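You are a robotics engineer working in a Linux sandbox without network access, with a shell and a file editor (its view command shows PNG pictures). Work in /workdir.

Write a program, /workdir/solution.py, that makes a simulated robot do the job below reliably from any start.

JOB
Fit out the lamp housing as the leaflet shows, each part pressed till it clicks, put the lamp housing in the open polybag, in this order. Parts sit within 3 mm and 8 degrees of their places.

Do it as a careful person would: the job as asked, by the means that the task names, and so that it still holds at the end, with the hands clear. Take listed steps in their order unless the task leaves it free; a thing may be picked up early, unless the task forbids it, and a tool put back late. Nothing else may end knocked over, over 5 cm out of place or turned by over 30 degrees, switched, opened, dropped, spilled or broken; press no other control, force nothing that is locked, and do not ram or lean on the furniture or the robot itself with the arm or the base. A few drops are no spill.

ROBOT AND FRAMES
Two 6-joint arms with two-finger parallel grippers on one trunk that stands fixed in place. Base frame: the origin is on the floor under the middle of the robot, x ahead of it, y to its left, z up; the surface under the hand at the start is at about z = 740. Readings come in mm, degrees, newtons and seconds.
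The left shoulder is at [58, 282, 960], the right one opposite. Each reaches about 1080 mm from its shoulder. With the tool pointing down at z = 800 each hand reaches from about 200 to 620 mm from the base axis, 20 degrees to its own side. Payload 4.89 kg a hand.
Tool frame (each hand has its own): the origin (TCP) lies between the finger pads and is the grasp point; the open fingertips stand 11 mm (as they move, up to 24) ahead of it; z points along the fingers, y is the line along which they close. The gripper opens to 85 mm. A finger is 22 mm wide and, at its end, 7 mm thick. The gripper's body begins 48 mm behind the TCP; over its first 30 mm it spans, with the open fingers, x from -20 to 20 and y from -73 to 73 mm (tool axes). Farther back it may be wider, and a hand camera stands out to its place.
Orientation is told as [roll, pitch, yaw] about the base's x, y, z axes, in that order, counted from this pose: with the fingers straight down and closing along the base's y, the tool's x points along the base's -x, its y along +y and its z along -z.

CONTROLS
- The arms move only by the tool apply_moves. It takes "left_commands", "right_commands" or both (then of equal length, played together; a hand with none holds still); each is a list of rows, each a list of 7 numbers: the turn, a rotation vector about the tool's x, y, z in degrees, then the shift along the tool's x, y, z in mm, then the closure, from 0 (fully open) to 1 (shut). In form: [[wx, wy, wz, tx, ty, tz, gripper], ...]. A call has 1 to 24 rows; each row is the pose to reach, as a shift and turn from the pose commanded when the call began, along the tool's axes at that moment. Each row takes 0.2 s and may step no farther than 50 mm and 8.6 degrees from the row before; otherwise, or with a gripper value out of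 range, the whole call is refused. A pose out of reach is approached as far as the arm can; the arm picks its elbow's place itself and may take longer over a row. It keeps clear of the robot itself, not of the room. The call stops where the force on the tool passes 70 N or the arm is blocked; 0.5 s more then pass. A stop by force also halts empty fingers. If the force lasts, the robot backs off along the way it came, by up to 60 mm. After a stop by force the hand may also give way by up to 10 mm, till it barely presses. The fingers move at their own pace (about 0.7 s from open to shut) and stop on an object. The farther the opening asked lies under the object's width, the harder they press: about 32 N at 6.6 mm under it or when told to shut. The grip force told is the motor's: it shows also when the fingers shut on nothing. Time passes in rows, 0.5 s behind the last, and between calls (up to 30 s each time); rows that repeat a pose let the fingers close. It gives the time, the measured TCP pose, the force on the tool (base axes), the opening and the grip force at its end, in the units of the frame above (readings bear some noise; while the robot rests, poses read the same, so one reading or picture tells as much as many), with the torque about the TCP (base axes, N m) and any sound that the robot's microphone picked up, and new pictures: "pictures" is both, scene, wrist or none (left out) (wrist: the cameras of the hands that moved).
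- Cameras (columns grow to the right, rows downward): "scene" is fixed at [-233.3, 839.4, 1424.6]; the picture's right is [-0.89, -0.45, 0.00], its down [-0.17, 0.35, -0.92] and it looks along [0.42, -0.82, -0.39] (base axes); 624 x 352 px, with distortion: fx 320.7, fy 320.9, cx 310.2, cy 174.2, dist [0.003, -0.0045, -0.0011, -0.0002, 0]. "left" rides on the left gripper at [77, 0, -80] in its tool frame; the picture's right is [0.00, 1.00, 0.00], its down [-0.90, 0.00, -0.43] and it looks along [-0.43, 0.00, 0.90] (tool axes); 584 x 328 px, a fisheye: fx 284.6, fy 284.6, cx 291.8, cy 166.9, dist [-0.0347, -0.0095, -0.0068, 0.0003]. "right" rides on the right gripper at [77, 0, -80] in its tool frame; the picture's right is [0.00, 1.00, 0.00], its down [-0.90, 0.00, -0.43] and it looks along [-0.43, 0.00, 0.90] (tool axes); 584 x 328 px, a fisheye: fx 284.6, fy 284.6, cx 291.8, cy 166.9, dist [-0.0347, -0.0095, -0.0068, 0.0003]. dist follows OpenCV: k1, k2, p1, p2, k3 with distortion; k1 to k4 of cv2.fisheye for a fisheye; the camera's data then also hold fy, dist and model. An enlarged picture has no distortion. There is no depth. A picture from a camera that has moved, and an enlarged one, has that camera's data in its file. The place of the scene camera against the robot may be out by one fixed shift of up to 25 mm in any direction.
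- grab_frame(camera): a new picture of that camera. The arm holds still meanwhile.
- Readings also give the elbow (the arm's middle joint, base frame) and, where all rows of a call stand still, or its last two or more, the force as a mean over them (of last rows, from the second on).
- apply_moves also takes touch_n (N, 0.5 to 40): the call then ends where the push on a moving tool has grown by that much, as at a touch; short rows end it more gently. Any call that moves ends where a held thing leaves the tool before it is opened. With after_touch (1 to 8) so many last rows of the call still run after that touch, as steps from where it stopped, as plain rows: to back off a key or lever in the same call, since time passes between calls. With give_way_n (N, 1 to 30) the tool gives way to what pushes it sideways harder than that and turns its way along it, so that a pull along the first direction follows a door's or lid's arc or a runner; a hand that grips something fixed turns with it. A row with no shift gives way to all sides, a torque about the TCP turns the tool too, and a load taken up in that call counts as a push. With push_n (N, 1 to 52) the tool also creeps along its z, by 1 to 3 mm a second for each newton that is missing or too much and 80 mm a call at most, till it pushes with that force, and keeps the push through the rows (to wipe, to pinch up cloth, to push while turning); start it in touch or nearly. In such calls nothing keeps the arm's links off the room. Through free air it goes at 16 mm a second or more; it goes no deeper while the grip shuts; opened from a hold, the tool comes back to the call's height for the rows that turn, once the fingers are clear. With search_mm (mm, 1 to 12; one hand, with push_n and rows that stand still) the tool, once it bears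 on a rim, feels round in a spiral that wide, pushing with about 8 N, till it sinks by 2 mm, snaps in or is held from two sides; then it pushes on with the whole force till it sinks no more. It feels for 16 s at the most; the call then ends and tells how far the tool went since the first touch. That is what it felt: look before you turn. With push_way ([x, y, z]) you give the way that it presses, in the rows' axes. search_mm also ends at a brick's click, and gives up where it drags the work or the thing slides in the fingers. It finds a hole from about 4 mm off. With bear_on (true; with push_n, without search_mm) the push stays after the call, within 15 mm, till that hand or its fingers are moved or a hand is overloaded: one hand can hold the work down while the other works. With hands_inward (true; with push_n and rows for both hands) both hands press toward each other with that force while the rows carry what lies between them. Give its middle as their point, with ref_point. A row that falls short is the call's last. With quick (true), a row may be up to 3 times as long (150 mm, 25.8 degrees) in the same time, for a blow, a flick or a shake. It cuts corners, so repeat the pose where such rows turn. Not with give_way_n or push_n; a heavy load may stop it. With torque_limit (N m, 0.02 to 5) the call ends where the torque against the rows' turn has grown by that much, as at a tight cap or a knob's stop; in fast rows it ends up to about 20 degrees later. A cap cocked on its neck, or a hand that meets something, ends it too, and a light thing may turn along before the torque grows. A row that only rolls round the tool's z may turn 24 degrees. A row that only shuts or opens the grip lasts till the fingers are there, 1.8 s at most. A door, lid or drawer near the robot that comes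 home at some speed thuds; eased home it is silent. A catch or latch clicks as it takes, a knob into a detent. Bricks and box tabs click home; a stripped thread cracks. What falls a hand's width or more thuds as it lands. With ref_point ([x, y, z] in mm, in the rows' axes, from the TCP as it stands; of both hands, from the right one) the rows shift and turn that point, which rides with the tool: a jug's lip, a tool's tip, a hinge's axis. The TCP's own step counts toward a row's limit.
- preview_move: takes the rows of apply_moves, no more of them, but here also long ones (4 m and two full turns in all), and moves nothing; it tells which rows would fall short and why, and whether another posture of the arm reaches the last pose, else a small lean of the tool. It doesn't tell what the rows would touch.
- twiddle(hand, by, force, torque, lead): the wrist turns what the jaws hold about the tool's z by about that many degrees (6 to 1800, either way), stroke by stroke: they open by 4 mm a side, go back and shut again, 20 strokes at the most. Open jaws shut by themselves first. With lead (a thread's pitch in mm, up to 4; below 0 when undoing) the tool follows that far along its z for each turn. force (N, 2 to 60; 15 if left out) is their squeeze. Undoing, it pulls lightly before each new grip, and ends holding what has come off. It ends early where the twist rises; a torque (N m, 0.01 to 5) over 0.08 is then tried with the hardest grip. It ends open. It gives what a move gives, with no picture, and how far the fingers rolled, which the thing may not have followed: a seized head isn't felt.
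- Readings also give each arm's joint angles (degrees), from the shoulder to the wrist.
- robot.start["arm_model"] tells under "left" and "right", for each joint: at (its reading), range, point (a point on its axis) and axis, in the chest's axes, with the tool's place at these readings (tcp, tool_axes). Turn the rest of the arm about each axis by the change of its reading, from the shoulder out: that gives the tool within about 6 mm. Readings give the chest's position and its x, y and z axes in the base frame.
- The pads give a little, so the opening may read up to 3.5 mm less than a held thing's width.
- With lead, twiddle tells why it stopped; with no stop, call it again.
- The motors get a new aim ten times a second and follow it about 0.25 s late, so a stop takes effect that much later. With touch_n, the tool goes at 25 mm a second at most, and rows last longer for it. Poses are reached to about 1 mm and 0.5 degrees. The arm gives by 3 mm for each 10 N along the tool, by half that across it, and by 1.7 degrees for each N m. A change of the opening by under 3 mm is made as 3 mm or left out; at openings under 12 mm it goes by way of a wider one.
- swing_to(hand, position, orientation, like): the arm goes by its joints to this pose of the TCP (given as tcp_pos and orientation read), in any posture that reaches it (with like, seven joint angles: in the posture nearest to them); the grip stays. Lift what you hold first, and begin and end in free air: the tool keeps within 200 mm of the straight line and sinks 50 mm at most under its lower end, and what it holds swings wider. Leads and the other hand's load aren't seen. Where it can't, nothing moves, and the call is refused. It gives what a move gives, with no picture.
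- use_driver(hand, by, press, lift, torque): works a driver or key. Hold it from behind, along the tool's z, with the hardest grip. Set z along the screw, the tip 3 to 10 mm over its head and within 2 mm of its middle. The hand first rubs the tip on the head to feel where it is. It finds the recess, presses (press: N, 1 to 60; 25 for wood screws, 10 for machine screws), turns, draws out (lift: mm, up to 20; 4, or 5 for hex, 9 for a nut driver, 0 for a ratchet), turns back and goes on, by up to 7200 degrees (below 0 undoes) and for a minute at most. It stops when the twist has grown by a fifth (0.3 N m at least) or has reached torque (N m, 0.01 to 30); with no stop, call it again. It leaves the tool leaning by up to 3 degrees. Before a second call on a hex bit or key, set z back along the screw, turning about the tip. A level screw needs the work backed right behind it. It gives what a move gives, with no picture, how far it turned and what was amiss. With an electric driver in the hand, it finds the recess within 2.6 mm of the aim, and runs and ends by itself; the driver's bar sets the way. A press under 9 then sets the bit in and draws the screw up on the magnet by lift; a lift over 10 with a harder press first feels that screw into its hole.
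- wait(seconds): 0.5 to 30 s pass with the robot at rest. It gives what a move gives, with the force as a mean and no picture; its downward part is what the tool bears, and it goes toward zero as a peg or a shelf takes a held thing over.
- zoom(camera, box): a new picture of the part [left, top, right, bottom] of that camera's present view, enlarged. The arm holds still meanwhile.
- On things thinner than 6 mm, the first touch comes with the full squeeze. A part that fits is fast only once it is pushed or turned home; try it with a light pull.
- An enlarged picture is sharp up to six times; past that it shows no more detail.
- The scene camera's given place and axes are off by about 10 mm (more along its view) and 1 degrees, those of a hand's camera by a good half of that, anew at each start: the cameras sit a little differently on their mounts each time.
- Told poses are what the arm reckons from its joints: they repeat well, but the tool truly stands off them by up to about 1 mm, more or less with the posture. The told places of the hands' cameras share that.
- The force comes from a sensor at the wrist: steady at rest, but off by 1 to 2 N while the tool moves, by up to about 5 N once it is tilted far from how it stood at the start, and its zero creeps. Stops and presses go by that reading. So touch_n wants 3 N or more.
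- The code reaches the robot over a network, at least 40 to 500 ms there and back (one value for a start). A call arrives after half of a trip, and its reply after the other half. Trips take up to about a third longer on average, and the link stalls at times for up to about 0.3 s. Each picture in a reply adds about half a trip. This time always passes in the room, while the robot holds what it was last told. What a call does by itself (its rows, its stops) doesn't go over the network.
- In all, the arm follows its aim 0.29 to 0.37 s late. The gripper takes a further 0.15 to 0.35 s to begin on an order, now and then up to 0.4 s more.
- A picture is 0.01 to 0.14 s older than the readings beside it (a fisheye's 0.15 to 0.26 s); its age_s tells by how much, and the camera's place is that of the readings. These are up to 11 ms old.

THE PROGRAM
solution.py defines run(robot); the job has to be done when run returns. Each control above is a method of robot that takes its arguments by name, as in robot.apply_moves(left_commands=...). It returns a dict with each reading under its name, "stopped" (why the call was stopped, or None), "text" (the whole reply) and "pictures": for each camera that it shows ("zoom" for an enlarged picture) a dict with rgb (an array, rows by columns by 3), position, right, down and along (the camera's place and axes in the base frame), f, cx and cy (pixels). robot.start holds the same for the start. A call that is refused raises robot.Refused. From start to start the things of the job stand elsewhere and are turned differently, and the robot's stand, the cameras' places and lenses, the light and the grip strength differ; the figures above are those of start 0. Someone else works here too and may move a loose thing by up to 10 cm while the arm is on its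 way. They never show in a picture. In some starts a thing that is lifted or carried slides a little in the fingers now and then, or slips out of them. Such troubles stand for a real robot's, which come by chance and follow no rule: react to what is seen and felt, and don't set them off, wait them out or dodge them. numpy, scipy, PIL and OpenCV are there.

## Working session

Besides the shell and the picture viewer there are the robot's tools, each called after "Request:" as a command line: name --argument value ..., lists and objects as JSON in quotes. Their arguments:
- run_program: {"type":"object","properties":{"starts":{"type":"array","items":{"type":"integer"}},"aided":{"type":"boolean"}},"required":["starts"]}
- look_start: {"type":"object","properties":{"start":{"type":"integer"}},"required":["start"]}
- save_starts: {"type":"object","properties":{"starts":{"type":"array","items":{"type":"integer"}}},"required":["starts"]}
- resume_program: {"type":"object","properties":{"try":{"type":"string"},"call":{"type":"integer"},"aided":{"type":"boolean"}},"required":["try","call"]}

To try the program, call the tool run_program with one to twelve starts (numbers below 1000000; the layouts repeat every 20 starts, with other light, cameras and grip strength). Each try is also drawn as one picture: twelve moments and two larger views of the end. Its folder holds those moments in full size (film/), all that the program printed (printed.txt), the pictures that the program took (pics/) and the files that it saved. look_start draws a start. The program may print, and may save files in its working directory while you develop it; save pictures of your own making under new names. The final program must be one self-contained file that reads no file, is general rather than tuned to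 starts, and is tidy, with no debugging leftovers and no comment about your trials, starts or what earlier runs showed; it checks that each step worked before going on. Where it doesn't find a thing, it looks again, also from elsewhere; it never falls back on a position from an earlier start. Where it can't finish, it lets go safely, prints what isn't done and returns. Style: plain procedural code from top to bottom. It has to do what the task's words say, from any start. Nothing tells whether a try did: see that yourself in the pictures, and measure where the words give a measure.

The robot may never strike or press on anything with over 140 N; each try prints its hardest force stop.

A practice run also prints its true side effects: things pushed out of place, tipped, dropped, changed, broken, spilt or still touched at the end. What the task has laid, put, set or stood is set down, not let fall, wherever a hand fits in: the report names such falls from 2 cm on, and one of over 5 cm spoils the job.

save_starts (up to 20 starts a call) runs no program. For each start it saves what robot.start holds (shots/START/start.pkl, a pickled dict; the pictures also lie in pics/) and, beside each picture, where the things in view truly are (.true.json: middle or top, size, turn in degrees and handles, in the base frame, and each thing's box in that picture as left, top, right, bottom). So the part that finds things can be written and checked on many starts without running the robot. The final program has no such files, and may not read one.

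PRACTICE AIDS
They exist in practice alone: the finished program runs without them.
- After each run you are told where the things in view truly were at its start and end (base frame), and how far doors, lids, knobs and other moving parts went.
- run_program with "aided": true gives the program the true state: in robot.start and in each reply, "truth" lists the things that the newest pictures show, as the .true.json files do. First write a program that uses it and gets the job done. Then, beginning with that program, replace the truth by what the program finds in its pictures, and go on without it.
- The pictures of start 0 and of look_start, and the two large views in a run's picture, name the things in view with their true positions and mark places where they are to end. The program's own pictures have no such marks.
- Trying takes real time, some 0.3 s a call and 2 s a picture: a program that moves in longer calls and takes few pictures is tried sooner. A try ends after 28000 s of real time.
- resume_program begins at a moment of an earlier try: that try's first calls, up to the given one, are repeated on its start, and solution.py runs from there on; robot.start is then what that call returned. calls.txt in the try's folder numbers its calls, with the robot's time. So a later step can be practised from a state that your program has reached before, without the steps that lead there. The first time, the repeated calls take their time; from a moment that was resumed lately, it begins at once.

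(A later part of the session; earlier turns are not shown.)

Request:
run_program --starts '[420,421,422,423,424,425,426,427,428,429,430,431]'

```text
start 420: the program ran to its end; ended at 803 s after 362 calls; force stops 0; side effects: none; picture: runs/074_start420/film.png
truly, at the start (base frame, mm): spring clip middle [637.0, 334.0, 747.0], turned -128.0 degrees; spring clip middle [560.0, 12.0, 747.0], turned -160.0 degrees; cable grommet middle [842.0, 174.0, 749.0], turned -3.0 degrees; terminal block middle [537.0, 101.0, 748.0], turned 16.0 degrees; terminal cover middle [748.0, 328.0, 751.0], turned 179.0 degrees; lamp driver middle [784.0, 206.0, 751.0], turned -82.0 degrees; lamp housing middle [712.0, 0.0, 802.0], turned -90.0 degrees; open polybag middle [712.0, -290.0, 779.0]
truly, at the end (base frame, mm): spring clip middle [710.0, -363.0, 765.0], turned -91.0 degrees; spring clip middle [710.0, -209.0, 765.0], turned 90.0 degrees; cable grommet middle [710.0, -286.0, 783.0], turned 98.0 degrees; terminal block middle [676.0, -286.0, 789.0], turned 90.0 degrees; terminal cover middle [676.0, -286.0, 792.0], turned -90.0 degrees; lamp driver middle [743.0, -286.0, 792.0], turned -90.0 degrees; lamp housing middle [710.0, -286.0, 772.0], turned -90.0 degrees; open polybag middle [712.0, -290.0, 778.0]

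start 421: the program ran to its end; ended at 888 s after 484 calls; force stops 0; side effects: none; picture: runs/074_start421/film.png
truly, at the start (base frame, mm): spring clip middle [902.0, 322.0, 747.0], turned 16.0 degrees; spring clip middle [632.0, 4.0, 747.0], turned -157.0 degrees; cable grommet middle [867.0, -59.0, 749.0], turned 52.0 degrees; terminal block middle [833.0, 240.0, 748.0], turned 48.0 degrees; terminal cover middle [871.0, 53.0, 751.0], turned -121.0 degrees; lamp driver middle [939.0, 137.0, 751.0], turned 124.0 degrees; lamp housing middle [762.0, -100.0, 802.0], turned -90.0 degrees; open polybag middle [762.0, -390.0, 779.0]
truly, at the end (base frame, mm): spring clip middle [766.0, -462.0, 765.0], turned -90.0 degrees; spring clip middle [767.0, -308.0, 765.0], turned 90.0 degrees; cable grommet middle [766.0, -385.0, 783.0], turned 43.0 degrees; terminal block middle [732.0, -385.0, 789.0], turned 90.0 degrees; terminal cover middle [732.0, -385.0, 792.0], turned -90.0 degrees; lamp driver middle [799.0, -385.0, 792.0], turned -90.0 degrees; lamp housing middle [766.0, -385.0, 772.0], turned -90.0 degrees; open polybag middle [762.0, -390.0, 778.0]

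start 422: the program ran to its end; ended at 696 s after 328 calls; force stops 0; side effects: none; picture: runs/074_start422/film.png
truly, at the start (base frame, mm): spring clip middle [614.0, 205.0, 747.0], turned -99.0 degrees; spring clip middle [461.0, 227.0, 747.0], turned -113.0 degrees; cable grommet middle [682.0, 386.0, 749.0], turned 147.0 degrees; terminal block middle [479.0, 98.0, 748.0], turned 4.0 degrees; terminal cover middle [573.0, 473.0, 751.0], turned 172.0 degrees; lamp driver middle [689.0, 229.0, 751.0], turned -91.0 degrees; lamp housing middle [612.0, 50.0, 802.0], turned -90.0 degrees; open polybag middle [612.0, -240.0, 779.0]
truly, at the end (base frame, mm): spring clip middle [616.0, -314.0, 765.0], turned -91.0 degrees; spring clip middle [616.0, -160.0, 765.0], turned 90.0 degrees; cable grommet middle [616.0, -237.0, 783.0], turned -75.0 degrees; terminal block middle [582.0, -237.0, 789.0], turned 90.0 degrees; terminal cover middle [582.0, -237.0, 792.0], turned -90.0 degrees; lamp driver middle [649.0, -237.0, 792.0], turned -90.0 degrees; lamp housing middle [616.0, -237.0, 772.0], turned -90.0 degrees; open polybag middle [612.0, -240.0, 778.0]

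start 423: the program ran to its end; ended at 679 s after 344 calls; force stops 0; side effects: none; picture: runs/074_start423/film.png
truly, at the start (base frame, mm): spring clip middle [596.0, 356.0, 755.0], turned -171.0 degrees; spring clip middle [746.0, 267.0, 747.0], turned 132.0 degrees; cable grommet middle [574.0, 410.0, 749.0], turned -34.0 degrees; terminal block middle [545.0, 188.0, 748.0], turned 9.0 degrees; terminal cover middle [750.0, 200.0, 751.0], turned 38.0 degrees; lamp driver middle [681.0, 441.0, 751.0], turned 153.0 degrees; lamp housing middle [712.0, 50.0, 802.0], turned -90.0 degrees; open polybag middle [712.0, -240.0, 779.0]
truly, at the end (base frame, mm): spring clip middle [716.0, -314.0, 765.0], turned -90.0 degrees; spring clip middle [715.0, -159.0, 765.0], turned 90.0 degrees; cable grommet middle [715.0, -237.0, 783.0], turned 115.0 degrees; terminal block middle [681.0, -237.0, 789.0], turned 90.0 degrees; terminal cover middle [681.0, -237.0, 792.0], turned 90.0 degrees; lamp driver middle [748.0, -236.0, 792.0], turned -90.0 degrees; lamp housing middle [715.0, -237.0, 772.0], turned -90.0 degrees; open polybag middle [712.0, -240.0, 778.0]

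start 424: the program ran to its end; ended at 895 s after 384 calls; force stops 0; side effects: none; picture: runs/074_start424/film.png
truly, at the start (base frame, mm): spring clip middle [619.0, 307.0, 755.0], turned 153.0 degrees; spring clip middle [699.0, 328.0, 747.0], turned 15.0 degrees; cable grommet middle [893.0, 392.0, 749.0], turned -12.0 degrees; terminal block middle [590.0, 125.0, 748.0], turned -136.0 degrees; terminal cover middle [725.0, 411.0, 751.0], turned -28.0 degrees; lamp driver middle [714.0, 225.0, 751.0], turned 151.0 degrees; lamp housing middle [712.0, 50.0, 802.0], turned -90.0 degrees; open polybag middle [712.0, -240.0, 779.0]
truly, at the end (base frame, mm): spring clip middle [713.0, -315.0, 765.0], turned -90.0 degrees; spring clip middle [713.0, -161.0, 765.0], turned 90.0 degrees; cable grommet middle [713.0, -238.0, 783.0], turned 69.0 degrees; terminal block middle [679.0, -238.0, 789.0], turned -90.0 degrees; terminal cover middle [679.0, -238.0, 792.0], turned -90.0 degrees; lamp driver middle [746.0, -238.0, 792.0], turned -90.0 degrees; lamp housing middle [713.0, -238.0, 772.0], turned -90.0 degrees; open polybag middle [712.0, -240.0, 778.0]

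start 425: the program ran to its end; ended at 675 s after 355 calls; force stops 0; side effects: none; picture: runs/074_start425/film.png
truly, at the start (base frame, mm): spring clip middle [387.0, 367.0, 747.0], turned 2.0 degrees; spring clip middle [793.0, 390.0, 747.0], turned 36.0 degrees; cable grommet middle [658.0, 229.0, 749.0], turned 75.0 degrees; terminal block middle [659.0, 425.0, 748.0], turned 8.0 degrees; terminal cover middle [601.0, 290.0, 751.0], turned -168.0 degrees; lamp driver middle [408.0, 113.0, 751.0], turned -30.0 degrees; lamp housing middle [562.0, 100.0, 802.0], turned -90.0 degrees; open polybag middle [562.0, -190.0, 779.0]; leaflet middle [813.0, 69.0, 873.0], turned -96.0 degrees
truly, at the end (base frame, mm): spring clip middle [561.0, -110.0, 765.0], turned 90.0 degrees; spring clip middle [561.0, -264.0, 765.0], turned -90.0 degrees; cable grommet middle [561.0, -187.0, 783.0], turned 144.0 degrees; terminal block middle [527.0, -187.0, 789.0], turned 90.0 degrees; terminal cover middle [527.0, -187.0, 792.0], turned -90.0 degrees; lamp driver middle [594.0, -187.0, 792.0], turned -90.0 degrees; lamp housing middle [561.0, -187.0, 772.0], turned -90.0 degrees; open polybag middle [562.0, -190.0, 778.0]

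start 426: the program ran to its end; ended at 687 s after 338 calls; force stops 0; side effects: none; picture: runs/074_start426/film.png
truly, at the start (base frame, mm): spring clip middle [876.0, 76.0, 747.0], turned -75.0 degrees; spring clip middle [766.0, 134.0, 747.0], turned -88.0 degrees; cable grommet middle [531.0, 83.0, 749.0], turned -95.0 degrees; terminal block middle [757.0, 91.0, 748.0], turned 8.0 degrees; terminal cover middle [707.0, 327.0, 751.0], turned 157.0 degrees; lamp driver middle [557.0, 6.0, 751.0], turned -55.0 degrees; lamp housing middle [712.0, -50.0, 802.0], turned -90.0 degrees; open polybag middle [712.0, -340.0, 779.0]
truly, at the end (base frame, mm): spring clip middle [711.0, -414.0, 765.0], turned -91.0 degrees; spring clip middle [711.0, -260.0, 765.0], turned 90.0 degrees; cable grommet middle [711.0, -337.0, 783.0], turned 44.0 degrees; terminal block middle [677.0, -337.0, 789.0], turned -90.0 degrees; terminal cover middle [677.0, -337.0, 792.0], turned -90.0 degrees; lamp driver middle [744.0, -337.0, 792.0], turned -90.0 degrees; lamp housing middle [711.0, -337.0, 772.0], turned -90.0 degrees; open polybag middle [712.0, -340.0, 778.0]

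start 427: the program ran to its end; ended at 934 s after 448 calls; force stops 0; side effects: none; picture: runs/074_start427/film.png
truly, at the start (base frame, mm): spring clip middle [677.0, 437.0, 747.0], turned -104.0 degrees; spring clip middle [781.0, 193.0, 747.0], turned 69.0 degrees; cable grommet middle [769.0, 236.0, 749.0], turned 3.0 degrees; terminal block middle [584.0, 34.0, 748.0], turned -179.0 degrees; terminal cover middle [747.0, 372.0, 751.0], turned 93.0 degrees; lamp driver middle [837.0, 92.0, 751.0], turned 91.0 degrees; lamp housing middle [712.0, 50.0, 802.0], turned -90.0 degrees; open polybag middle [712.0, -240.0, 779.0]
truly, at the end (base frame, mm): spring clip middle [715.0, -314.0, 765.0], turned -91.0 degrees; spring clip middle [716.0, -160.0, 765.0], turned 90.0 degrees; cable grommet middle [716.0, -237.0, 783.0], turned 139.0 degrees; terminal block middle [682.0, -237.0, 789.0], turned -90.0 degrees; terminal cover middle [682.0, -237.0, 792.0], turned 90.0 degrees; lamp driver middle [749.0, -237.0, 792.0], turned -90.0 degrees; lamp housing middle [716.0, -237.0, 772.0], turned -90.0 degrees; open polybag middle [712.0, -240.0, 778.0]

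start 428: the program ran to its end; ended at 697 s after 356 calls; force stops 0; side effects: none; picture: runs/074_start428/film.png
truly, at the start (base frame, mm): spring clip middle [498.0, 319.0, 747.0], turned 147.0 degrees; spring clip middle [669.0, 187.0, 747.0], turned 70.0 degrees; cable grommet middle [582.0, 258.0, 749.0], turned 36.0 degrees; terminal block middle [713.0, 238.0, 748.0], turned -12.0 degrees; terminal cover middle [831.0, 291.0, 751.0], turned 52.0 degrees; lamp driver middle [487.0, 36.0, 751.0], turned 77.0 degrees; lamp housing middle [612.0, -50.0, 802.0], turned -90.0 degrees; open polybag middle [612.0, -340.0, 779.0]
truly, at the end (base frame, mm): spring clip middle [614.0, -412.0, 765.0], turned -90.0 degrees; spring clip middle [614.0, -258.0, 765.0], turned 90.0 degrees; cable grommet middle [614.0, -335.0, 783.0], turned -149.0 degrees; terminal block middle [580.0, -335.0, 789.0], turned -90.0 degrees; terminal cover middle [580.0, -335.0, 792.0], turned 90.0 degrees; lamp driver middle [647.0, -335.0, 792.0], turned -90.0 degrees; lamp housing middle [614.0, -335.0, 772.0], turned -90.0 degrees; open polybag middle [612.0, -340.0, 778.0]

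start 429: the program ran to its end; ended at 737 s after 372 calls; force stops 0; side effects: none; picture: runs/074_start429/film.png
truly, at the start (base frame, mm): spring clip middle [719.0, 360.0, 747.0], turned -45.0 degrees; spring clip middle [614.0, 388.0, 747.0], turned -87.0 degrees; cable grommet middle [842.0, 223.0, 749.0], turned -176.0 degrees; terminal block middle [803.0, 171.0, 748.0], turned -21.0 degrees; terminal cover middle [536.0, 271.0, 751.0], turned -57.0 degrees; lamp driver middle [651.0, 186.0, 751.0], turned 39.0 degrees; lamp housing middle [712.0, 50.0, 802.0], turned -90.0 degrees; open polybag middle [712.0, -240.0, 779.0]
truly, at the end (base frame, mm): spring clip middle [716.0, -161.0, 765.0], turned 89.0 degrees; spring clip middle [715.0, -315.0, 765.0], turned -90.0 degrees; cable grommet middle [716.0, -238.0, 783.0], turned -78.0 degrees; terminal block middle [682.0, -237.0, 789.0], turned 90.0 degrees; terminal cover middle [682.0, -237.0, 792.0], turned -90.0 degrees; lamp driver middle [749.0, -238.0, 792.0], turned -90.0 degrees; lamp housing middle [716.0, -238.0, 772.0], turned -90.0 degrees; open polybag middle [712.0, -240.0, 778.0]

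start 430: the program ran to its end; ended at 663 s after 336 calls; force stops 0; side effects: none; picture: runs/074_start430/film.png
truly, at the start (base frame, mm): spring clip middle [857.0, 65.0, 747.0], turned -165.0 degrees; spring clip middle [572.0, 307.0, 748.0], turned 36.0 degrees; cable grommet middle [773.0, 322.0, 749.0], turned 28.0 degrees; terminal block middle [656.0, 363.0, 748.0], turned -87.0 degrees; terminal cover middle [766.0, 184.0, 751.0], turned -106.0 degrees; lamp driver middle [557.0, 104.0, 751.0], turned 78.0 degrees; lamp housing middle [712.0, 0.0, 802.0], turned -90.0 degrees; open polybag middle [712.0, -290.0, 779.0]
truly, at the end (base frame, mm): spring clip middle [711.0, -364.0, 765.0], turned -90.0 degrees; spring clip middle [711.0, -210.0, 765.0], turned 91.0 degrees; cable grommet middle [711.0, -287.0, 783.0], turned 53.0 degrees; terminal block middle [677.0, -287.0, 789.0], turned -90.0 degrees; terminal cover middle [677.0, -287.0, 792.0], turned -90.0 degrees; lamp driver middle [744.0, -287.0, 792.0], turned -91.0 degrees; lamp housing middle [711.0, -287.0, 772.0], turned -90.0 degrees; open polybag middle [712.0, -290.0, 778.0]

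start 431: the program ran to its end; ended at 1131 s after 602 calls; force stops 0; side effects: none; picture: runs/074_start431/film.png
truly, at the start (base frame, mm): spring clip middle [711.0, 401.0, 747.0], turned 14.0 degrees; spring clip middle [563.0, 389.0, 743.0], turned -83.0 degrees; cable grommet middle [747.0, 320.0, 749.0], turned 126.0 degrees; terminal block middle [544.0, 448.0, 748.0], turned 152.0 degrees; terminal cover middle [724.0, 259.0, 751.0], turned -166.0 degrees; lamp driver middle [763.0, 523.0, 751.0], turned -27.0 degrees; lamp housing middle [712.0, 100.0, 802.0], turned -90.0 degrees; open polybag middle [712.0, -190.0, 779.0]
truly, at the end (base frame, mm): spring clip middle [713.0, -266.0, 765.0], turned -91.0 degrees; spring clip middle [714.0, -112.0, 765.0], turned 90.0 degrees; cable grommet middle [713.0, -189.0, 783.0], turned -180.0 degrees; terminal block middle [679.0, -189.0, 789.0], turned 90.0 degrees; terminal cover middle [679.0, -189.0, 792.0], turned -90.0 degrees; lamp driver middle [746.0, -189.0, 792.0], turned -90.0 degrees; lamp housing middle [713.0, -189.0, 772.0], turned -90.0 degrees; open polybag middle [712.0, -190.0, 778.0]
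```

View /workdir/runs/074_start431/film.png

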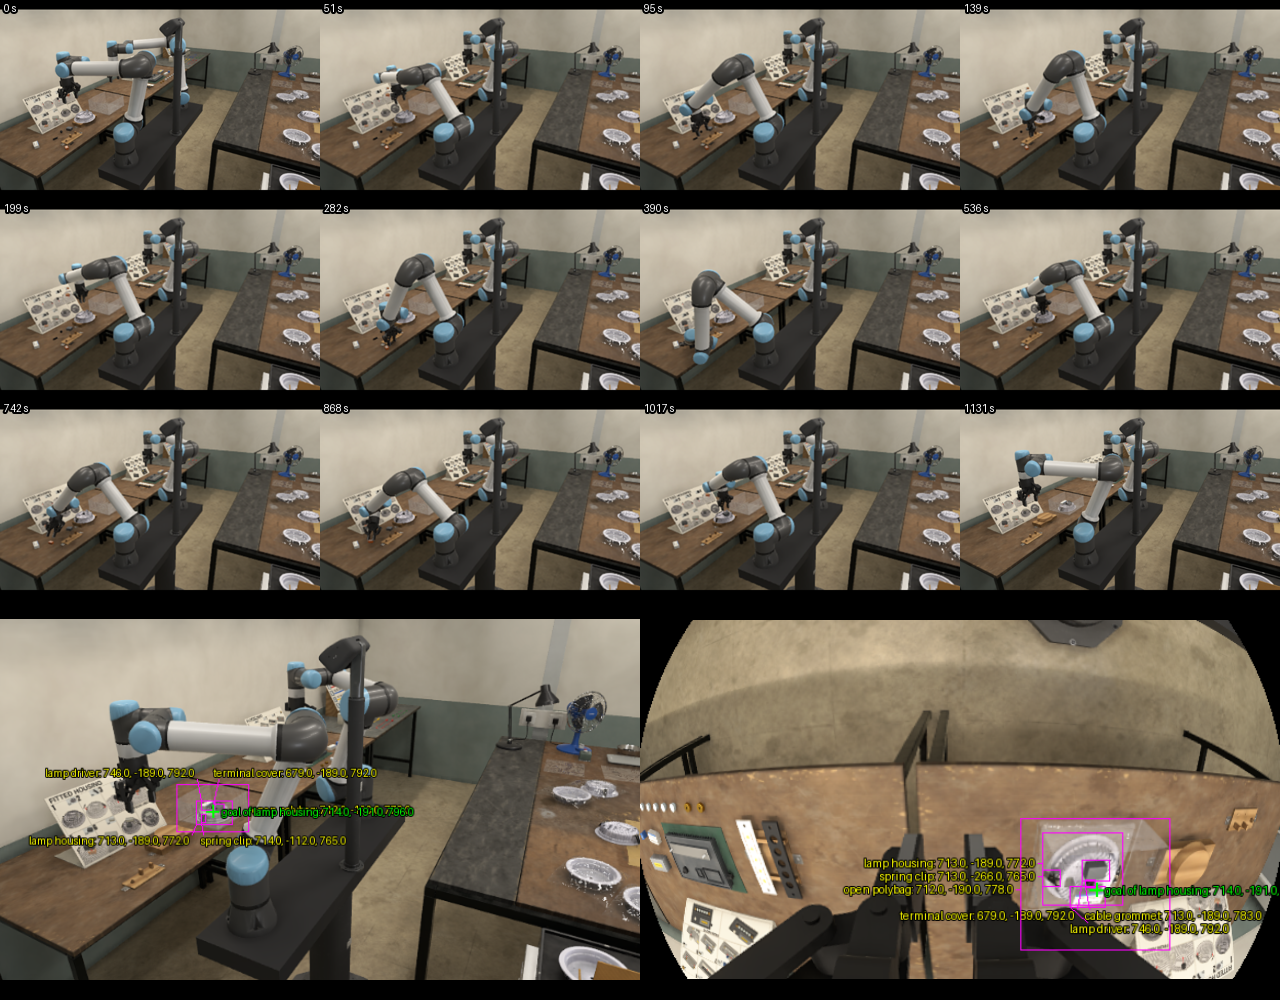

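```bash
cd /workdir && for s in 420 421 422 423 424 425 426 427 428 429 430 431; do echo "$s printed: $(cat runs/074_start$s/printed.txt | wc -c) pics: $(ls runs/074_start$s/pics/*.png 2>/dev/null | wc -l)"; done; ls runs/074_start431; ls runs/074_start431/film; head -5 runs/074_start431/calls.txt
```

```text
420 printed: 0 pics: 80
421 printed: 0 pics: 90
422 printed: 0 pics: 72
423 printed: 0 pics: 77
424 printed: 0 pics: 83
425 printed: 0 pics: 73
426 printed: 0 pics: 72
427 printed: 0 pics: 100
428 printed: 0 pics: 82
429 printed: 0 pics: 74
430 printed: 0 pics: 74
431 printed: 0 pics: 154
calls.txt
film
film.png
pics
printed.txt
solution.py
00_0s.png
01_51s.png
02_95s.png
03_139s.png
04_199s.png
05_282s.png
06_390s.png
07_536s.png
08_742s.png
09_868s.png
10_1017s.png
11_1131s.png
1 1.6 s apply_moves
2 3.7 s apply_moves
3 3.8 s zoom
4 6.4 s apply_moves
5 6.5 s zoom
```

Request:
run_program --starts '[432,433,434,435,436,437,438,439,440,441,442,443]'

```text
start 432: the program ran to its end; ended at 648 s after 332 calls; force stops 0; side effects: none; picture: runs/075_start432/film.png
truly, at the start (base frame, mm): spring clip middle [716.0, 443.0, 747.0], turned -87.0 degrees; spring clip middle [374.0, 306.0, 747.0], turned 178.0 degrees; cable grommet middle [554.0, 214.0, 749.0], turned 139.0 degrees; terminal block middle [636.0, 207.0, 748.0], turned 136.0 degrees; terminal cover middle [617.0, 313.0, 751.0], turned -146.0 degrees; lamp driver middle [558.0, 463.0, 751.0], turned 95.0 degrees; lamp housing middle [562.0, 50.0, 802.0], turned -90.0 degrees; open polybag middle [562.0, -240.0, 779.0]; leaflet middle [852.0, 165.0, 873.0], turned -84.0 degrees
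truly, at the end (base frame, mm): spring clip middle [567.0, -159.0, 765.0], turned 90.0 degrees; spring clip middle [566.0, -314.0, 765.0], turned -90.0 degrees; cable grommet middle [567.0, -237.0, 783.0], turned -61.0 degrees; terminal block middle [533.0, -236.0, 789.0], turned 89.0 degrees; terminal cover middle [533.0, -236.0, 792.0], turned -90.0 degrees; lamp driver middle [600.0, -237.0, 792.0], turned -90.0 degrees; lamp housing middle [567.0, -237.0, 772.0], turned -90.0 degrees; open polybag middle [562.0, -240.0, 778.0]

start 433: the program ran to its end; ended at 823 s after 383 calls; force stops 0; side effects: none; picture: runs/075_start433/film.png
truly, at the start (base frame, mm): spring clip middle [612.0, 384.0, 747.0], turned -113.0 degrees; spring clip middle [642.0, 210.0, 747.0], turned -16.0 degrees; cable grommet middle [433.0, 214.0, 749.0], turned -65.0 degrees; terminal block middle [499.0, 13.0, 748.0], turned -40.0 degrees; terminal cover middle [629.0, 318.0, 751.0], turned 102.0 degrees; lamp driver middle [724.0, 199.0, 751.0], turned -161.0 degrees; lamp housing middle [612.0, 50.0, 802.0], turned -90.0 degrees; open polybag middle [612.0, -240.0, 779.0]
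truly, at the end (base frame, mm): spring clip middle [611.0, -314.0, 765.0], turned -90.0 degrees; spring clip middle [612.0, -160.0, 765.0], turned 90.0 degrees; cable grommet middle [611.0, -237.0, 783.0], turned 130.0 degrees; terminal block middle [577.0, -237.0, 789.0], turned 90.0 degrees; terminal cover middle [577.0, -237.0, 792.0], turned 90.0 degrees; lamp driver middle [644.0, -237.0, 792.0], turned -90.0 degrees; lamp housing middle [611.0, -237.0, 772.0], turned -90.0 degrees; open polybag middle [612.0, -240.0, 778.0]

start 434: the program ran to its end; ended at 1031 s after 470 calls; force stops 0; side effects: none; picture: runs/075_start434/film.png
truly, at the start (base frame, mm): spring clip middle [865.0, 58.0, 747.0], turned -43.0 degrees; spring clip middle [539.0, 235.0, 745.0], turned 131.0 degrees; cable grommet middle [892.0, 158.0, 749.0], turned 9.0 degrees; terminal block middle [615.0, 39.0, 748.0], turned -36.0 degrees; terminal cover middle [677.0, 85.0, 751.0], turned 143.0 degrees; lamp driver middle [755.0, 142.0, 751.0], turned -76.0 degrees; lamp housing middle [662.0, -100.0, 802.0], turned -90.0 degrees; open polybag middle [662.0, -390.0, 779.0]
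truly, at the end (base frame, mm): spring clip middle [660.0, -462.0, 765.0], turned -90.0 degrees; spring clip middle [661.0, -308.0, 765.0], turned 89.0 degrees; cable grommet middle [660.0, -385.0, 783.0], turned 100.0 degrees; terminal block middle [626.0, -385.0, 789.0], turned -91.0 degrees; terminal cover middle [626.0, -385.0, 792.0], turned -90.0 degrees; lamp driver middle [693.0, -385.0, 792.0], turned -90.0 degrees; lamp housing middle [660.0, -385.0, 772.0], turned -90.0 degrees; open polybag middle [662.0, -390.0, 778.0]

start 435: the program ran to its end; ended at 898 s after 449 calls; force stops 0; side effects: none; picture: runs/075_start435/film.png
truly, at the start (base frame, mm): spring clip middle [581.0, 343.0, 755.0], turned 159.0 degrees; spring clip middle [568.0, 505.0, 747.0], turned 0.0 degrees; cable grommet middle [877.0, 220.0, 749.0], turned -176.0 degrees; terminal block middle [839.0, 417.0, 748.0], turned -173.0 degrees; terminal cover middle [716.0, 464.0, 751.0], turned 124.0 degrees; lamp driver middle [847.0, 8.0, 751.0], turned 84.0 degrees; lamp housing middle [712.0, 100.0, 802.0], turned -90.0 degrees; open polybag middle [712.0, -190.0, 779.0]
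truly, at the end (base frame, mm): spring clip middle [717.0, -264.0, 765.0], turned -90.0 degrees; spring clip middle [717.0, -110.0, 765.0], turned 90.0 degrees; cable grommet middle [717.0, -187.0, 783.0], turned -89.0 degrees; terminal block middle [683.0, -187.0, 789.0], turned -90.0 degrees; terminal cover middle [683.0, -187.0, 792.0], turned -90.0 degrees; lamp driver middle [750.0, -187.0, 792.0], turned -90.0 degrees; lamp housing middle [717.0, -187.0, 772.0], turned -90.0 degrees; open polybag middle [712.0, -190.0, 778.0]

start 436: the program ran to its end; ended at 750 s after 348 calls; force stops 0; side effects: none; picture: runs/075_start436/film.png
truly, at the start (base frame, mm): spring clip middle [639.0, 313.0, 747.0], turned -18.0 degrees; spring clip middle [678.0, 257.0, 747.0], turned -157.0 degrees; cable grommet middle [640.0, 106.0, 749.0], turned -129.0 degrees; terminal block middle [521.0, 71.0, 748.0], turned 137.0 degrees; terminal cover middle [779.0, 365.0, 751.0], turned 121.0 degrees; lamp driver middle [699.0, 405.0, 751.0], turned -157.0 degrees; lamp housing middle [662.0, -50.0, 802.0], turned -90.0 degrees; open polybag middle [662.0, -340.0, 779.0]
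truly, at the end (base frame, mm): spring clip middle [659.0, -414.0, 765.0], turned -90.0 degrees; spring clip middle [660.0, -260.0, 765.0], turned 90.0 degrees; cable grommet middle [659.0, -337.0, 783.0], turned -57.0 degrees; terminal block middle [625.0, -337.0, 789.0], turned -90.0 degrees; terminal cover middle [625.0, -337.0, 792.0], turned 90.0 degrees; lamp driver middle [692.0, -337.0, 792.0], turned -90.0 degrees; lamp housing middle [659.0, -337.0, 772.0], turned -90.0 degrees; open polybag middle [662.0, -340.0, 778.0]

start 437: the program ran to its end; ended at 646 s after 338 calls; force stops 0; side effects: none; picture: runs/075_start437/film.png
truly, at the start (base frame, mm): spring clip middle [490.0, 112.0, 751.0], turned 126.0 degrees; spring clip middle [759.0, 174.0, 747.0], turned -47.0 degrees; cable grommet middle [452.0, -125.0, 749.0], turned 59.0 degrees; terminal block middle [671.0, 155.0, 748.0], turned -112.0 degrees; terminal cover middle [793.0, 291.0, 751.0], turned 4.0 degrees; lamp driver middle [697.0, 67.0, 751.0], turned -32.0 degrees; lamp housing middle [612.0, -100.0, 802.0], turned -90.0 degrees; open polybag middle [612.0, -390.0, 779.0]
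truly, at the end (base frame, mm): spring clip middle [609.0, -465.0, 765.0], turned -91.0 degrees; spring clip middle [609.0, -311.0, 765.0], turned 89.0 degrees; cable grommet middle [609.0, -388.0, 783.0], turned 76.0 degrees; terminal block middle [575.0, -388.0, 789.0], turned -90.0 degrees; terminal cover middle [575.0, -388.0, 792.0], turned 90.0 degrees; lamp driver middle [642.0, -388.0, 792.0], turned -90.0 degrees; lamp housing middle [609.0, -388.0, 772.0], turned -90.0 degrees; open polybag middle [612.0, -390.0, 778.0]

start 438: the program ran to its end; ended at 752 s after 404 calls; force stops 0; side effects: none; picture: runs/075_start438/film.png
truly, at the start (base frame, mm): spring clip middle [545.0, 286.0, 745.0], turned -56.0 degrees; spring clip middle [759.0, 148.0, 747.0], turned -7.0 degrees; cable grommet middle [645.0, 284.0, 749.0], turned 16.0 degrees; terminal block middle [703.0, 315.0, 748.0], turned -79.0 degrees; terminal cover middle [518.0, -49.0, 751.0], turned -58.0 degrees; lamp driver middle [664.0, 131.0, 751.0], turned 103.0 degrees; lamp housing middle [662.0, -50.0, 802.0], turned -90.0 degrees; open polybag middle [662.0, -340.0, 779.0]
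truly, at the end (base frame, mm): spring clip middle [670.0, -415.0, 765.0], turned -91.0 degrees; spring clip middle [670.0, -261.0, 765.0], turned 90.0 degrees; cable grommet middle [670.0, -338.0, 783.0], turned 14.0 degrees; terminal block middle [636.0, -338.0, 789.0], turned -91.0 degrees; terminal cover middle [636.0, -338.0, 792.0], turned -91.0 degrees; lamp driver middle [703.0, -338.0, 792.0], turned -90.0 degrees; lamp housing middle [670.0, -338.0, 772.0], turned -90.0 degrees; open polybag middle [662.0, -340.0, 778.0]

start 439: the program ran to its end; ended at 942 s after 456 calls; force stops 0; side effects: none; picture: runs/075_start439/film.png
truly, at the start (base frame, mm): spring clip middle [491.0, 37.0, 747.0], turned -12.0 degrees; spring clip middle [672.0, 286.0, 747.0], turned 146.0 degrees; cable grommet middle [721.0, 125.0, 749.0], turned -177.0 degrees; terminal block middle [804.0, 388.0, 748.0], turned -42.0 degrees; terminal cover middle [660.0, 187.0, 751.0], turned -140.0 degrees; lamp driver middle [730.0, 286.0, 751.0], turned 92.0 degrees; lamp housing middle [662.0, 0.0, 802.0], turned -90.0 degrees; open polybag middle [662.0, -290.0, 779.0]
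truly, at the end (base frame, mm): spring clip middle [665.0, -218.0, 765.0], turned 90.0 degrees; spring clip middle [666.0, -372.0, 765.0], turned -89.0 degrees; cable grommet middle [665.0, -295.0, 783.0], turned -88.0 degrees; terminal block middle [631.0, -295.0, 789.0], turned -90.0 degrees; terminal cover middle [631.0, -295.0, 792.0], turned -90.0 degrees; lamp driver middle [698.0, -295.0, 792.0], turned -90.0 degrees; lamp housing middle [665.0, -295.0, 772.0], turned -90.0 degrees; open polybag middle [662.0, -290.0, 778.0]

start 440: the program ran to its end; ended at 731 s after 331 calls; force stops 0; side effects: none; picture: runs/075_start440/film.png
truly, at the start (base frame, mm): spring clip middle [637.0, 334.0, 747.0], turned -128.0 degrees; spring clip middle [560.0, 12.0, 747.0], turned -160.0 degrees; cable grommet middle [842.0, 173.0, 749.0], turned -3.0 degrees; terminal block middle [537.0, 101.0, 748.0], turned 16.0 degrees; terminal cover middle [748.0, 328.0, 751.0], turned 179.0 degrees; lamp driver middle [784.0, 206.0, 751.0], turned -82.0 degrees; lamp housing middle [712.0, 0.0, 802.0], turned -90.0 degrees; open polybag middle [712.0, -290.0, 779.0]
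truly, at the end (base frame, mm): spring clip middle [711.0, -364.0, 765.0], turned -90.0 degrees; spring clip middle [711.0, -210.0, 765.0], turned 90.0 degrees; cable grommet middle [711.0, -287.0, 783.0], turned 76.0 degrees; terminal block middle [677.0, -287.0, 789.0], turned 90.0 degrees; terminal cover middle [677.0, -287.0, 792.0], turned 90.0 degrees; lamp driver middle [744.0, -287.0, 792.0], turned -90.0 degrees; lamp housing middle [711.0, -287.0, 772.0], turned -90.0 degrees; open polybag middle [712.0, -290.0, 778.0]

start 441: the program ran to its end; ended at 705 s after 356 calls; force stops 0; side effects: none; picture: runs/075_start441/film.png
truly, at the start (base frame, mm): spring clip middle [902.0, 322.0, 747.0], turned 16.0 degrees; spring clip middle [632.0, 4.0, 747.0], turned -157.0 degrees; terminal block middle [833.0, 241.0, 748.0], turned 48.0 degrees; terminal cover middle [871.0, 53.0, 751.0], turned -121.0 degrees; lamp driver middle [939.0, 137.0, 751.0], turned 124.0 degrees; lamp housing middle [762.0, -100.0, 802.0], turned -90.0 degrees; open polybag middle [762.0, -390.0, 779.0]
truly, at the end (base frame, mm): spring clip middle [764.0, -464.0, 765.0], turned -89.0 degrees; spring clip middle [764.0, -310.0, 765.0], turned 91.0 degrees; cable grommet middle [764.0, -387.0, 783.0], turned 40.0 degrees; terminal block middle [730.0, -387.0, 789.0], turned 90.0 degrees; terminal cover middle [730.0, -387.0, 792.0], turned -90.0 degrees; lamp driver middle [797.0, -387.0, 792.0], turned -90.0 degrees; lamp housing middle [764.0, -387.0, 772.0], turned -90.0 degrees; open polybag middle [762.0, -390.0, 778.0]

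start 442: the program ran to its end; ended at 1292 s after 616 calls; force stops 0; side effects: none; picture: runs/075_start442/film.png
truly, at the start (base frame, mm): spring clip middle [614.0, 205.0, 747.0], turned -99.0 degrees; spring clip middle [461.0, 227.0, 747.0], turned -113.0 degrees; cable grommet middle [682.0, 386.0, 749.0], turned 147.0 degrees; terminal block middle [479.0, 98.0, 748.0], turned 4.0 degrees; terminal cover middle [573.0, 473.0, 751.0], turned 172.0 degrees; lamp driver middle [689.0, 229.0, 751.0], turned -91.0 degrees; lamp housing middle [612.0, 50.0, 802.0], turned -90.0 degrees; open polybag middle [612.0, -240.0, 779.0]; leaflet middle [886.0, 209.0, 873.0], turned -105.0 degrees
truly, at the end (base frame, mm): spring clip middle [616.0, -315.0, 765.0], turned -90.0 degrees; spring clip middle [614.0, -161.0, 765.0], turned 92.0 degrees; cable grommet middle [615.0, -238.0, 783.0], turned 174.0 degrees; terminal block middle [581.0, -238.0, 789.0], turned 91.0 degrees; terminal cover middle [581.0, -238.0, 792.0], turned -89.0 degrees; lamp driver middle [648.0, -238.0, 792.0], turned -90.0 degrees; lamp housing middle [615.0, -238.0, 772.0], turned -90.0 degrees; open polybag middle [612.0, -240.0, 778.0]

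start 443: the program ran to its end; ended at 654 s after 350 calls; force stops 0; side effects: none; picture: runs/075_start443/film.png
truly, at the start (base frame, mm): spring clip middle [596.0, 356.0, 755.0], turned -171.0 degrees; spring clip middle [746.0, 267.0, 747.0], turned 132.0 degrees; cable grommet middle [574.0, 410.0, 749.0], turned -34.0 degrees; terminal block middle [545.0, 188.0, 748.0], turned 9.0 degrees; terminal cover middle [750.0, 200.0, 751.0], turned 38.0 degrees; lamp driver middle [681.0, 441.0, 751.0], turned 153.0 degrees; lamp housing middle [712.0, 50.0, 802.0], turned -90.0 degrees; open polybag middle [712.0, -240.0, 779.0]
truly, at the end (base frame, mm): spring clip middle [712.0, -314.0, 765.0], turned -89.0 degrees; spring clip middle [711.0, -160.0, 765.0], turned 90.0 degrees; cable grommet middle [712.0, -237.0, 783.0], turned 73.0 degrees; terminal block middle [678.0, -237.0, 789.0], turned 90.0 degrees; terminal cover middle [678.0, -237.0, 792.0], turned 90.0 degrees; lamp driver middle [745.0, -237.0, 792.0], turned -90.0 degrees; lamp housing middle [712.0, -237.0, 772.0], turned -90.0 degrees; open polybag middle [712.0, -240.0, 778.0]
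```

```bash
cd /workdir && ls runs/075_start442/pics | head -8; cat $(ls runs/075_start442/pics/*.json | sed -n 30p) | head -c 900; echo; cat > /tmp/sheet.py <<'E'
import sys,glob,cv2,numpy as np
d=glob.glob(f'/workdir/runs/07[45]_start{sys.argv[1]}')[0]
fs=sorted(glob.glob(d+'/pics/*.png'))
a=int(sys.argv[2]); b=int(sys.argv[3]); S=int(sys.argv[4]) if len(sys.argv)>4 else 130
fs=fs[a:b]; cols=1560//S
tiles=[]
for i,f in enumerate(fs):
    im=cv2.resize(cv2.imread(f),(S,S),interpolation=cv2.INTER_AREA)
    cv2.putText(im,str(a+i),(2,12),0,0.45,(0,255,255),1)
    tiles.append(im)
while len(tiles)%cols: tiles.append(np.zeros((S,S,3),np.uint8))
cv2.imwrite(f'/tmp/sheet_{sys.argv[1]}.png',np.vstack([np.hstack(tiles[i:i+cols]) for i in range(0,len(tiles),cols)]))
print(len(fs))
E
python3 /tmp/sheet.py 442 21 200; for s in 432 433 434 435 436 437 438 439 440 441 442 443; do echo "$s printed: $(cat runs/075_start$s/printed.txt | wc -c) pics: $(ls runs/075_start$s/pics/*.png 2>/dev/null | wc -l)"; done
```

```text
000_left.json
000_left.png
000_right.json
000_right.png
000_scene.json
000_scene.png
003_zoom.json
003_zoom.png
{"position": [571.2, 220.5, 895.3], "right": [-0.8403, 0.5422, 0.0017], "down": [0.4486, 0.6933, 0.564], "along": [0.3047, 0.4746, -0.8258], "f": 870.8, "cx": 301.6, "cy": 336.0, "age_s": 0.238}
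99
432 printed: 0 pics: 73
433 printed: 0 pics: 89
434 printed: 0 pics: 107
435 printed: 0 pics: 99
436 printed: 0 pics: 77
437 printed: 0 pics: 74
438 printed: 0 pics: 86
439 printed: 0 pics: 92
440 printed: 0 pics: 72
441 printed: 0 pics: 76
442 printed: 0 pics: 120
443 printed: 0 pics: 81
```

View /tmp/sheet_442.png

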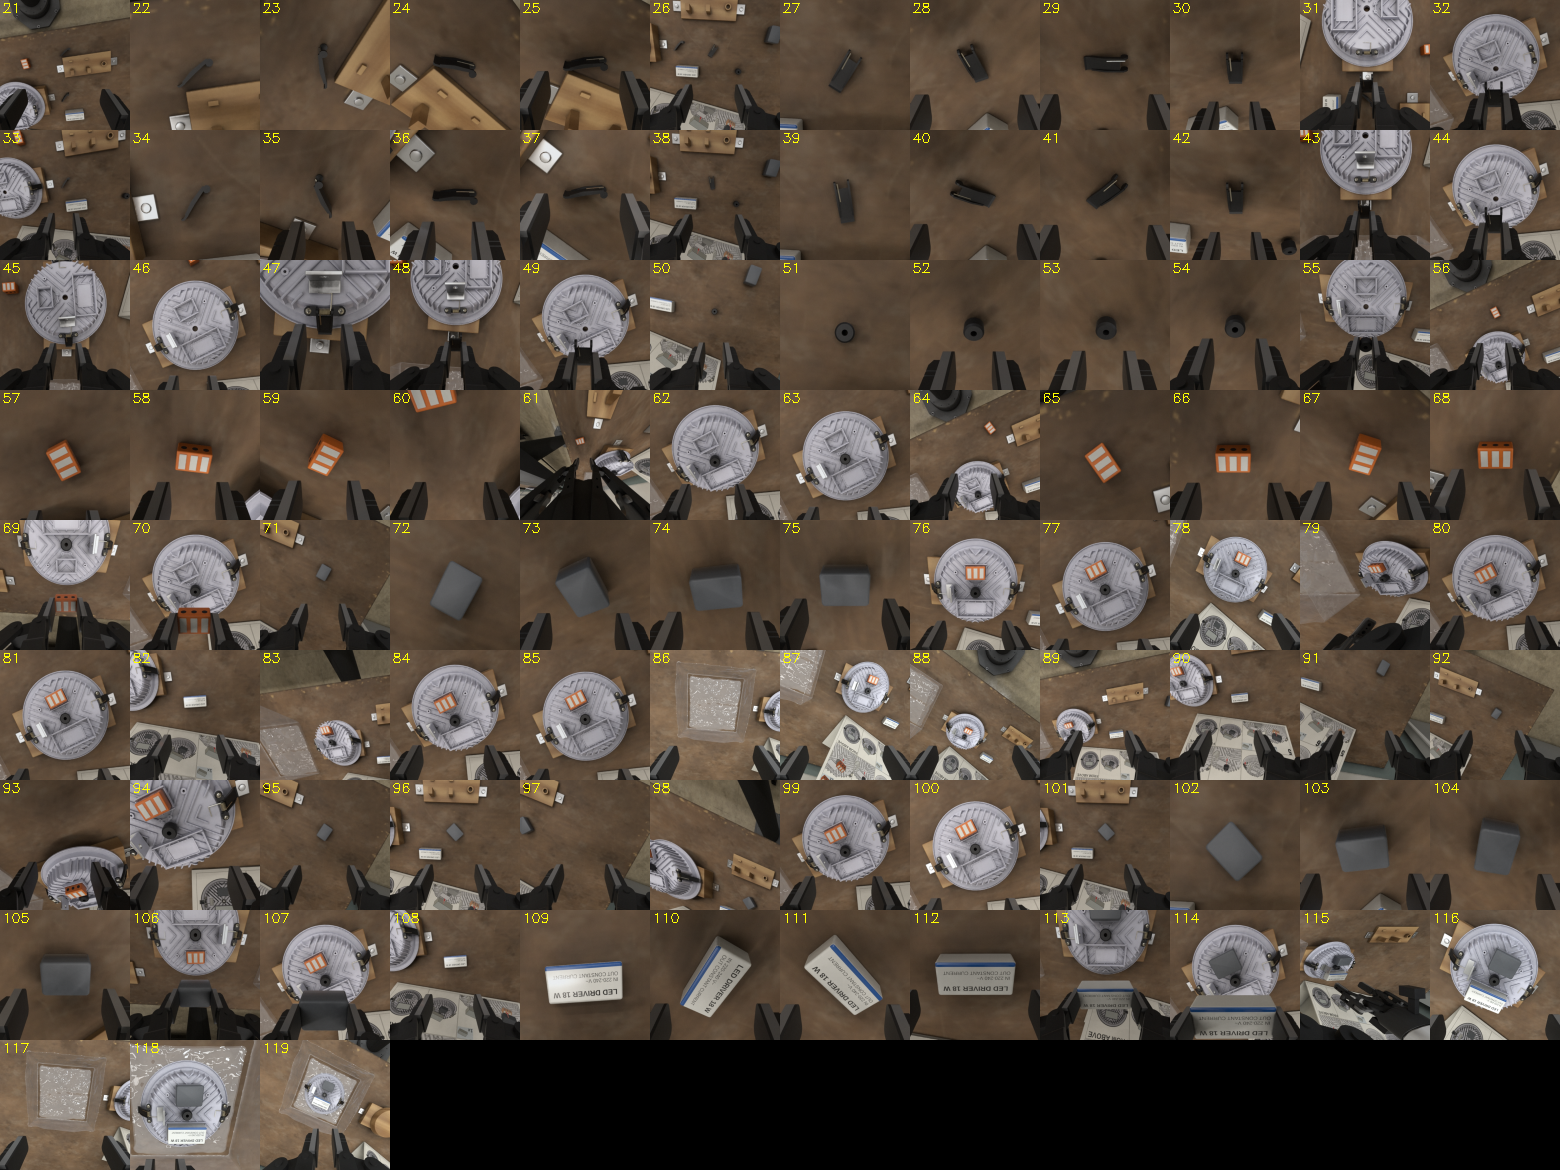

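```bash
cd /workdir && cat > /tmp/multi.py <<'E'
import sys,glob,cv2,numpy as np
S=104; cols=15; rows=[]
for s in sys.argv[2:]:
    d=glob.glob(f'/workdir/runs/07[45]_start{s}')[0]
    fs=sorted(glob.glob(d+'/pics/*.png'))[21:]
    tiles=[]
    for i,f in enumerate(fs):
        im=cv2.resize(cv2.imread(f),(S,S),interpolation=cv2.INTER_AREA)
        cv2.putText(im,f'{s}:{21+i}' if i==0 else str(21+i),(2,12),0,0.45,(0,255,255),1)
        tiles.append(im)
    while len(tiles)%cols: tiles.append(np.zeros((S,S,3),np.uint8))
    rows+=[np.hstack(tiles[i:i+cols]) for i in range(0,len(tiles),cols)]+[np.full((6,S*cols,3),255,np.uint8)]
cv2.imwrite(f'/tmp/multi_{sys.argv[1]}.png',np.vstack(rows))
E
python3 /tmp/multi.py a 431; python3 /tmp/multi.py b 434 435; python3 /tmp/multi.py c 439 438; python3 /tmp/multi.py d 421 427;  python3 /tmp/multi.py e 433 424;  python3 /tmp/multi.py f 420 428 443
```

```text
(no output)
```

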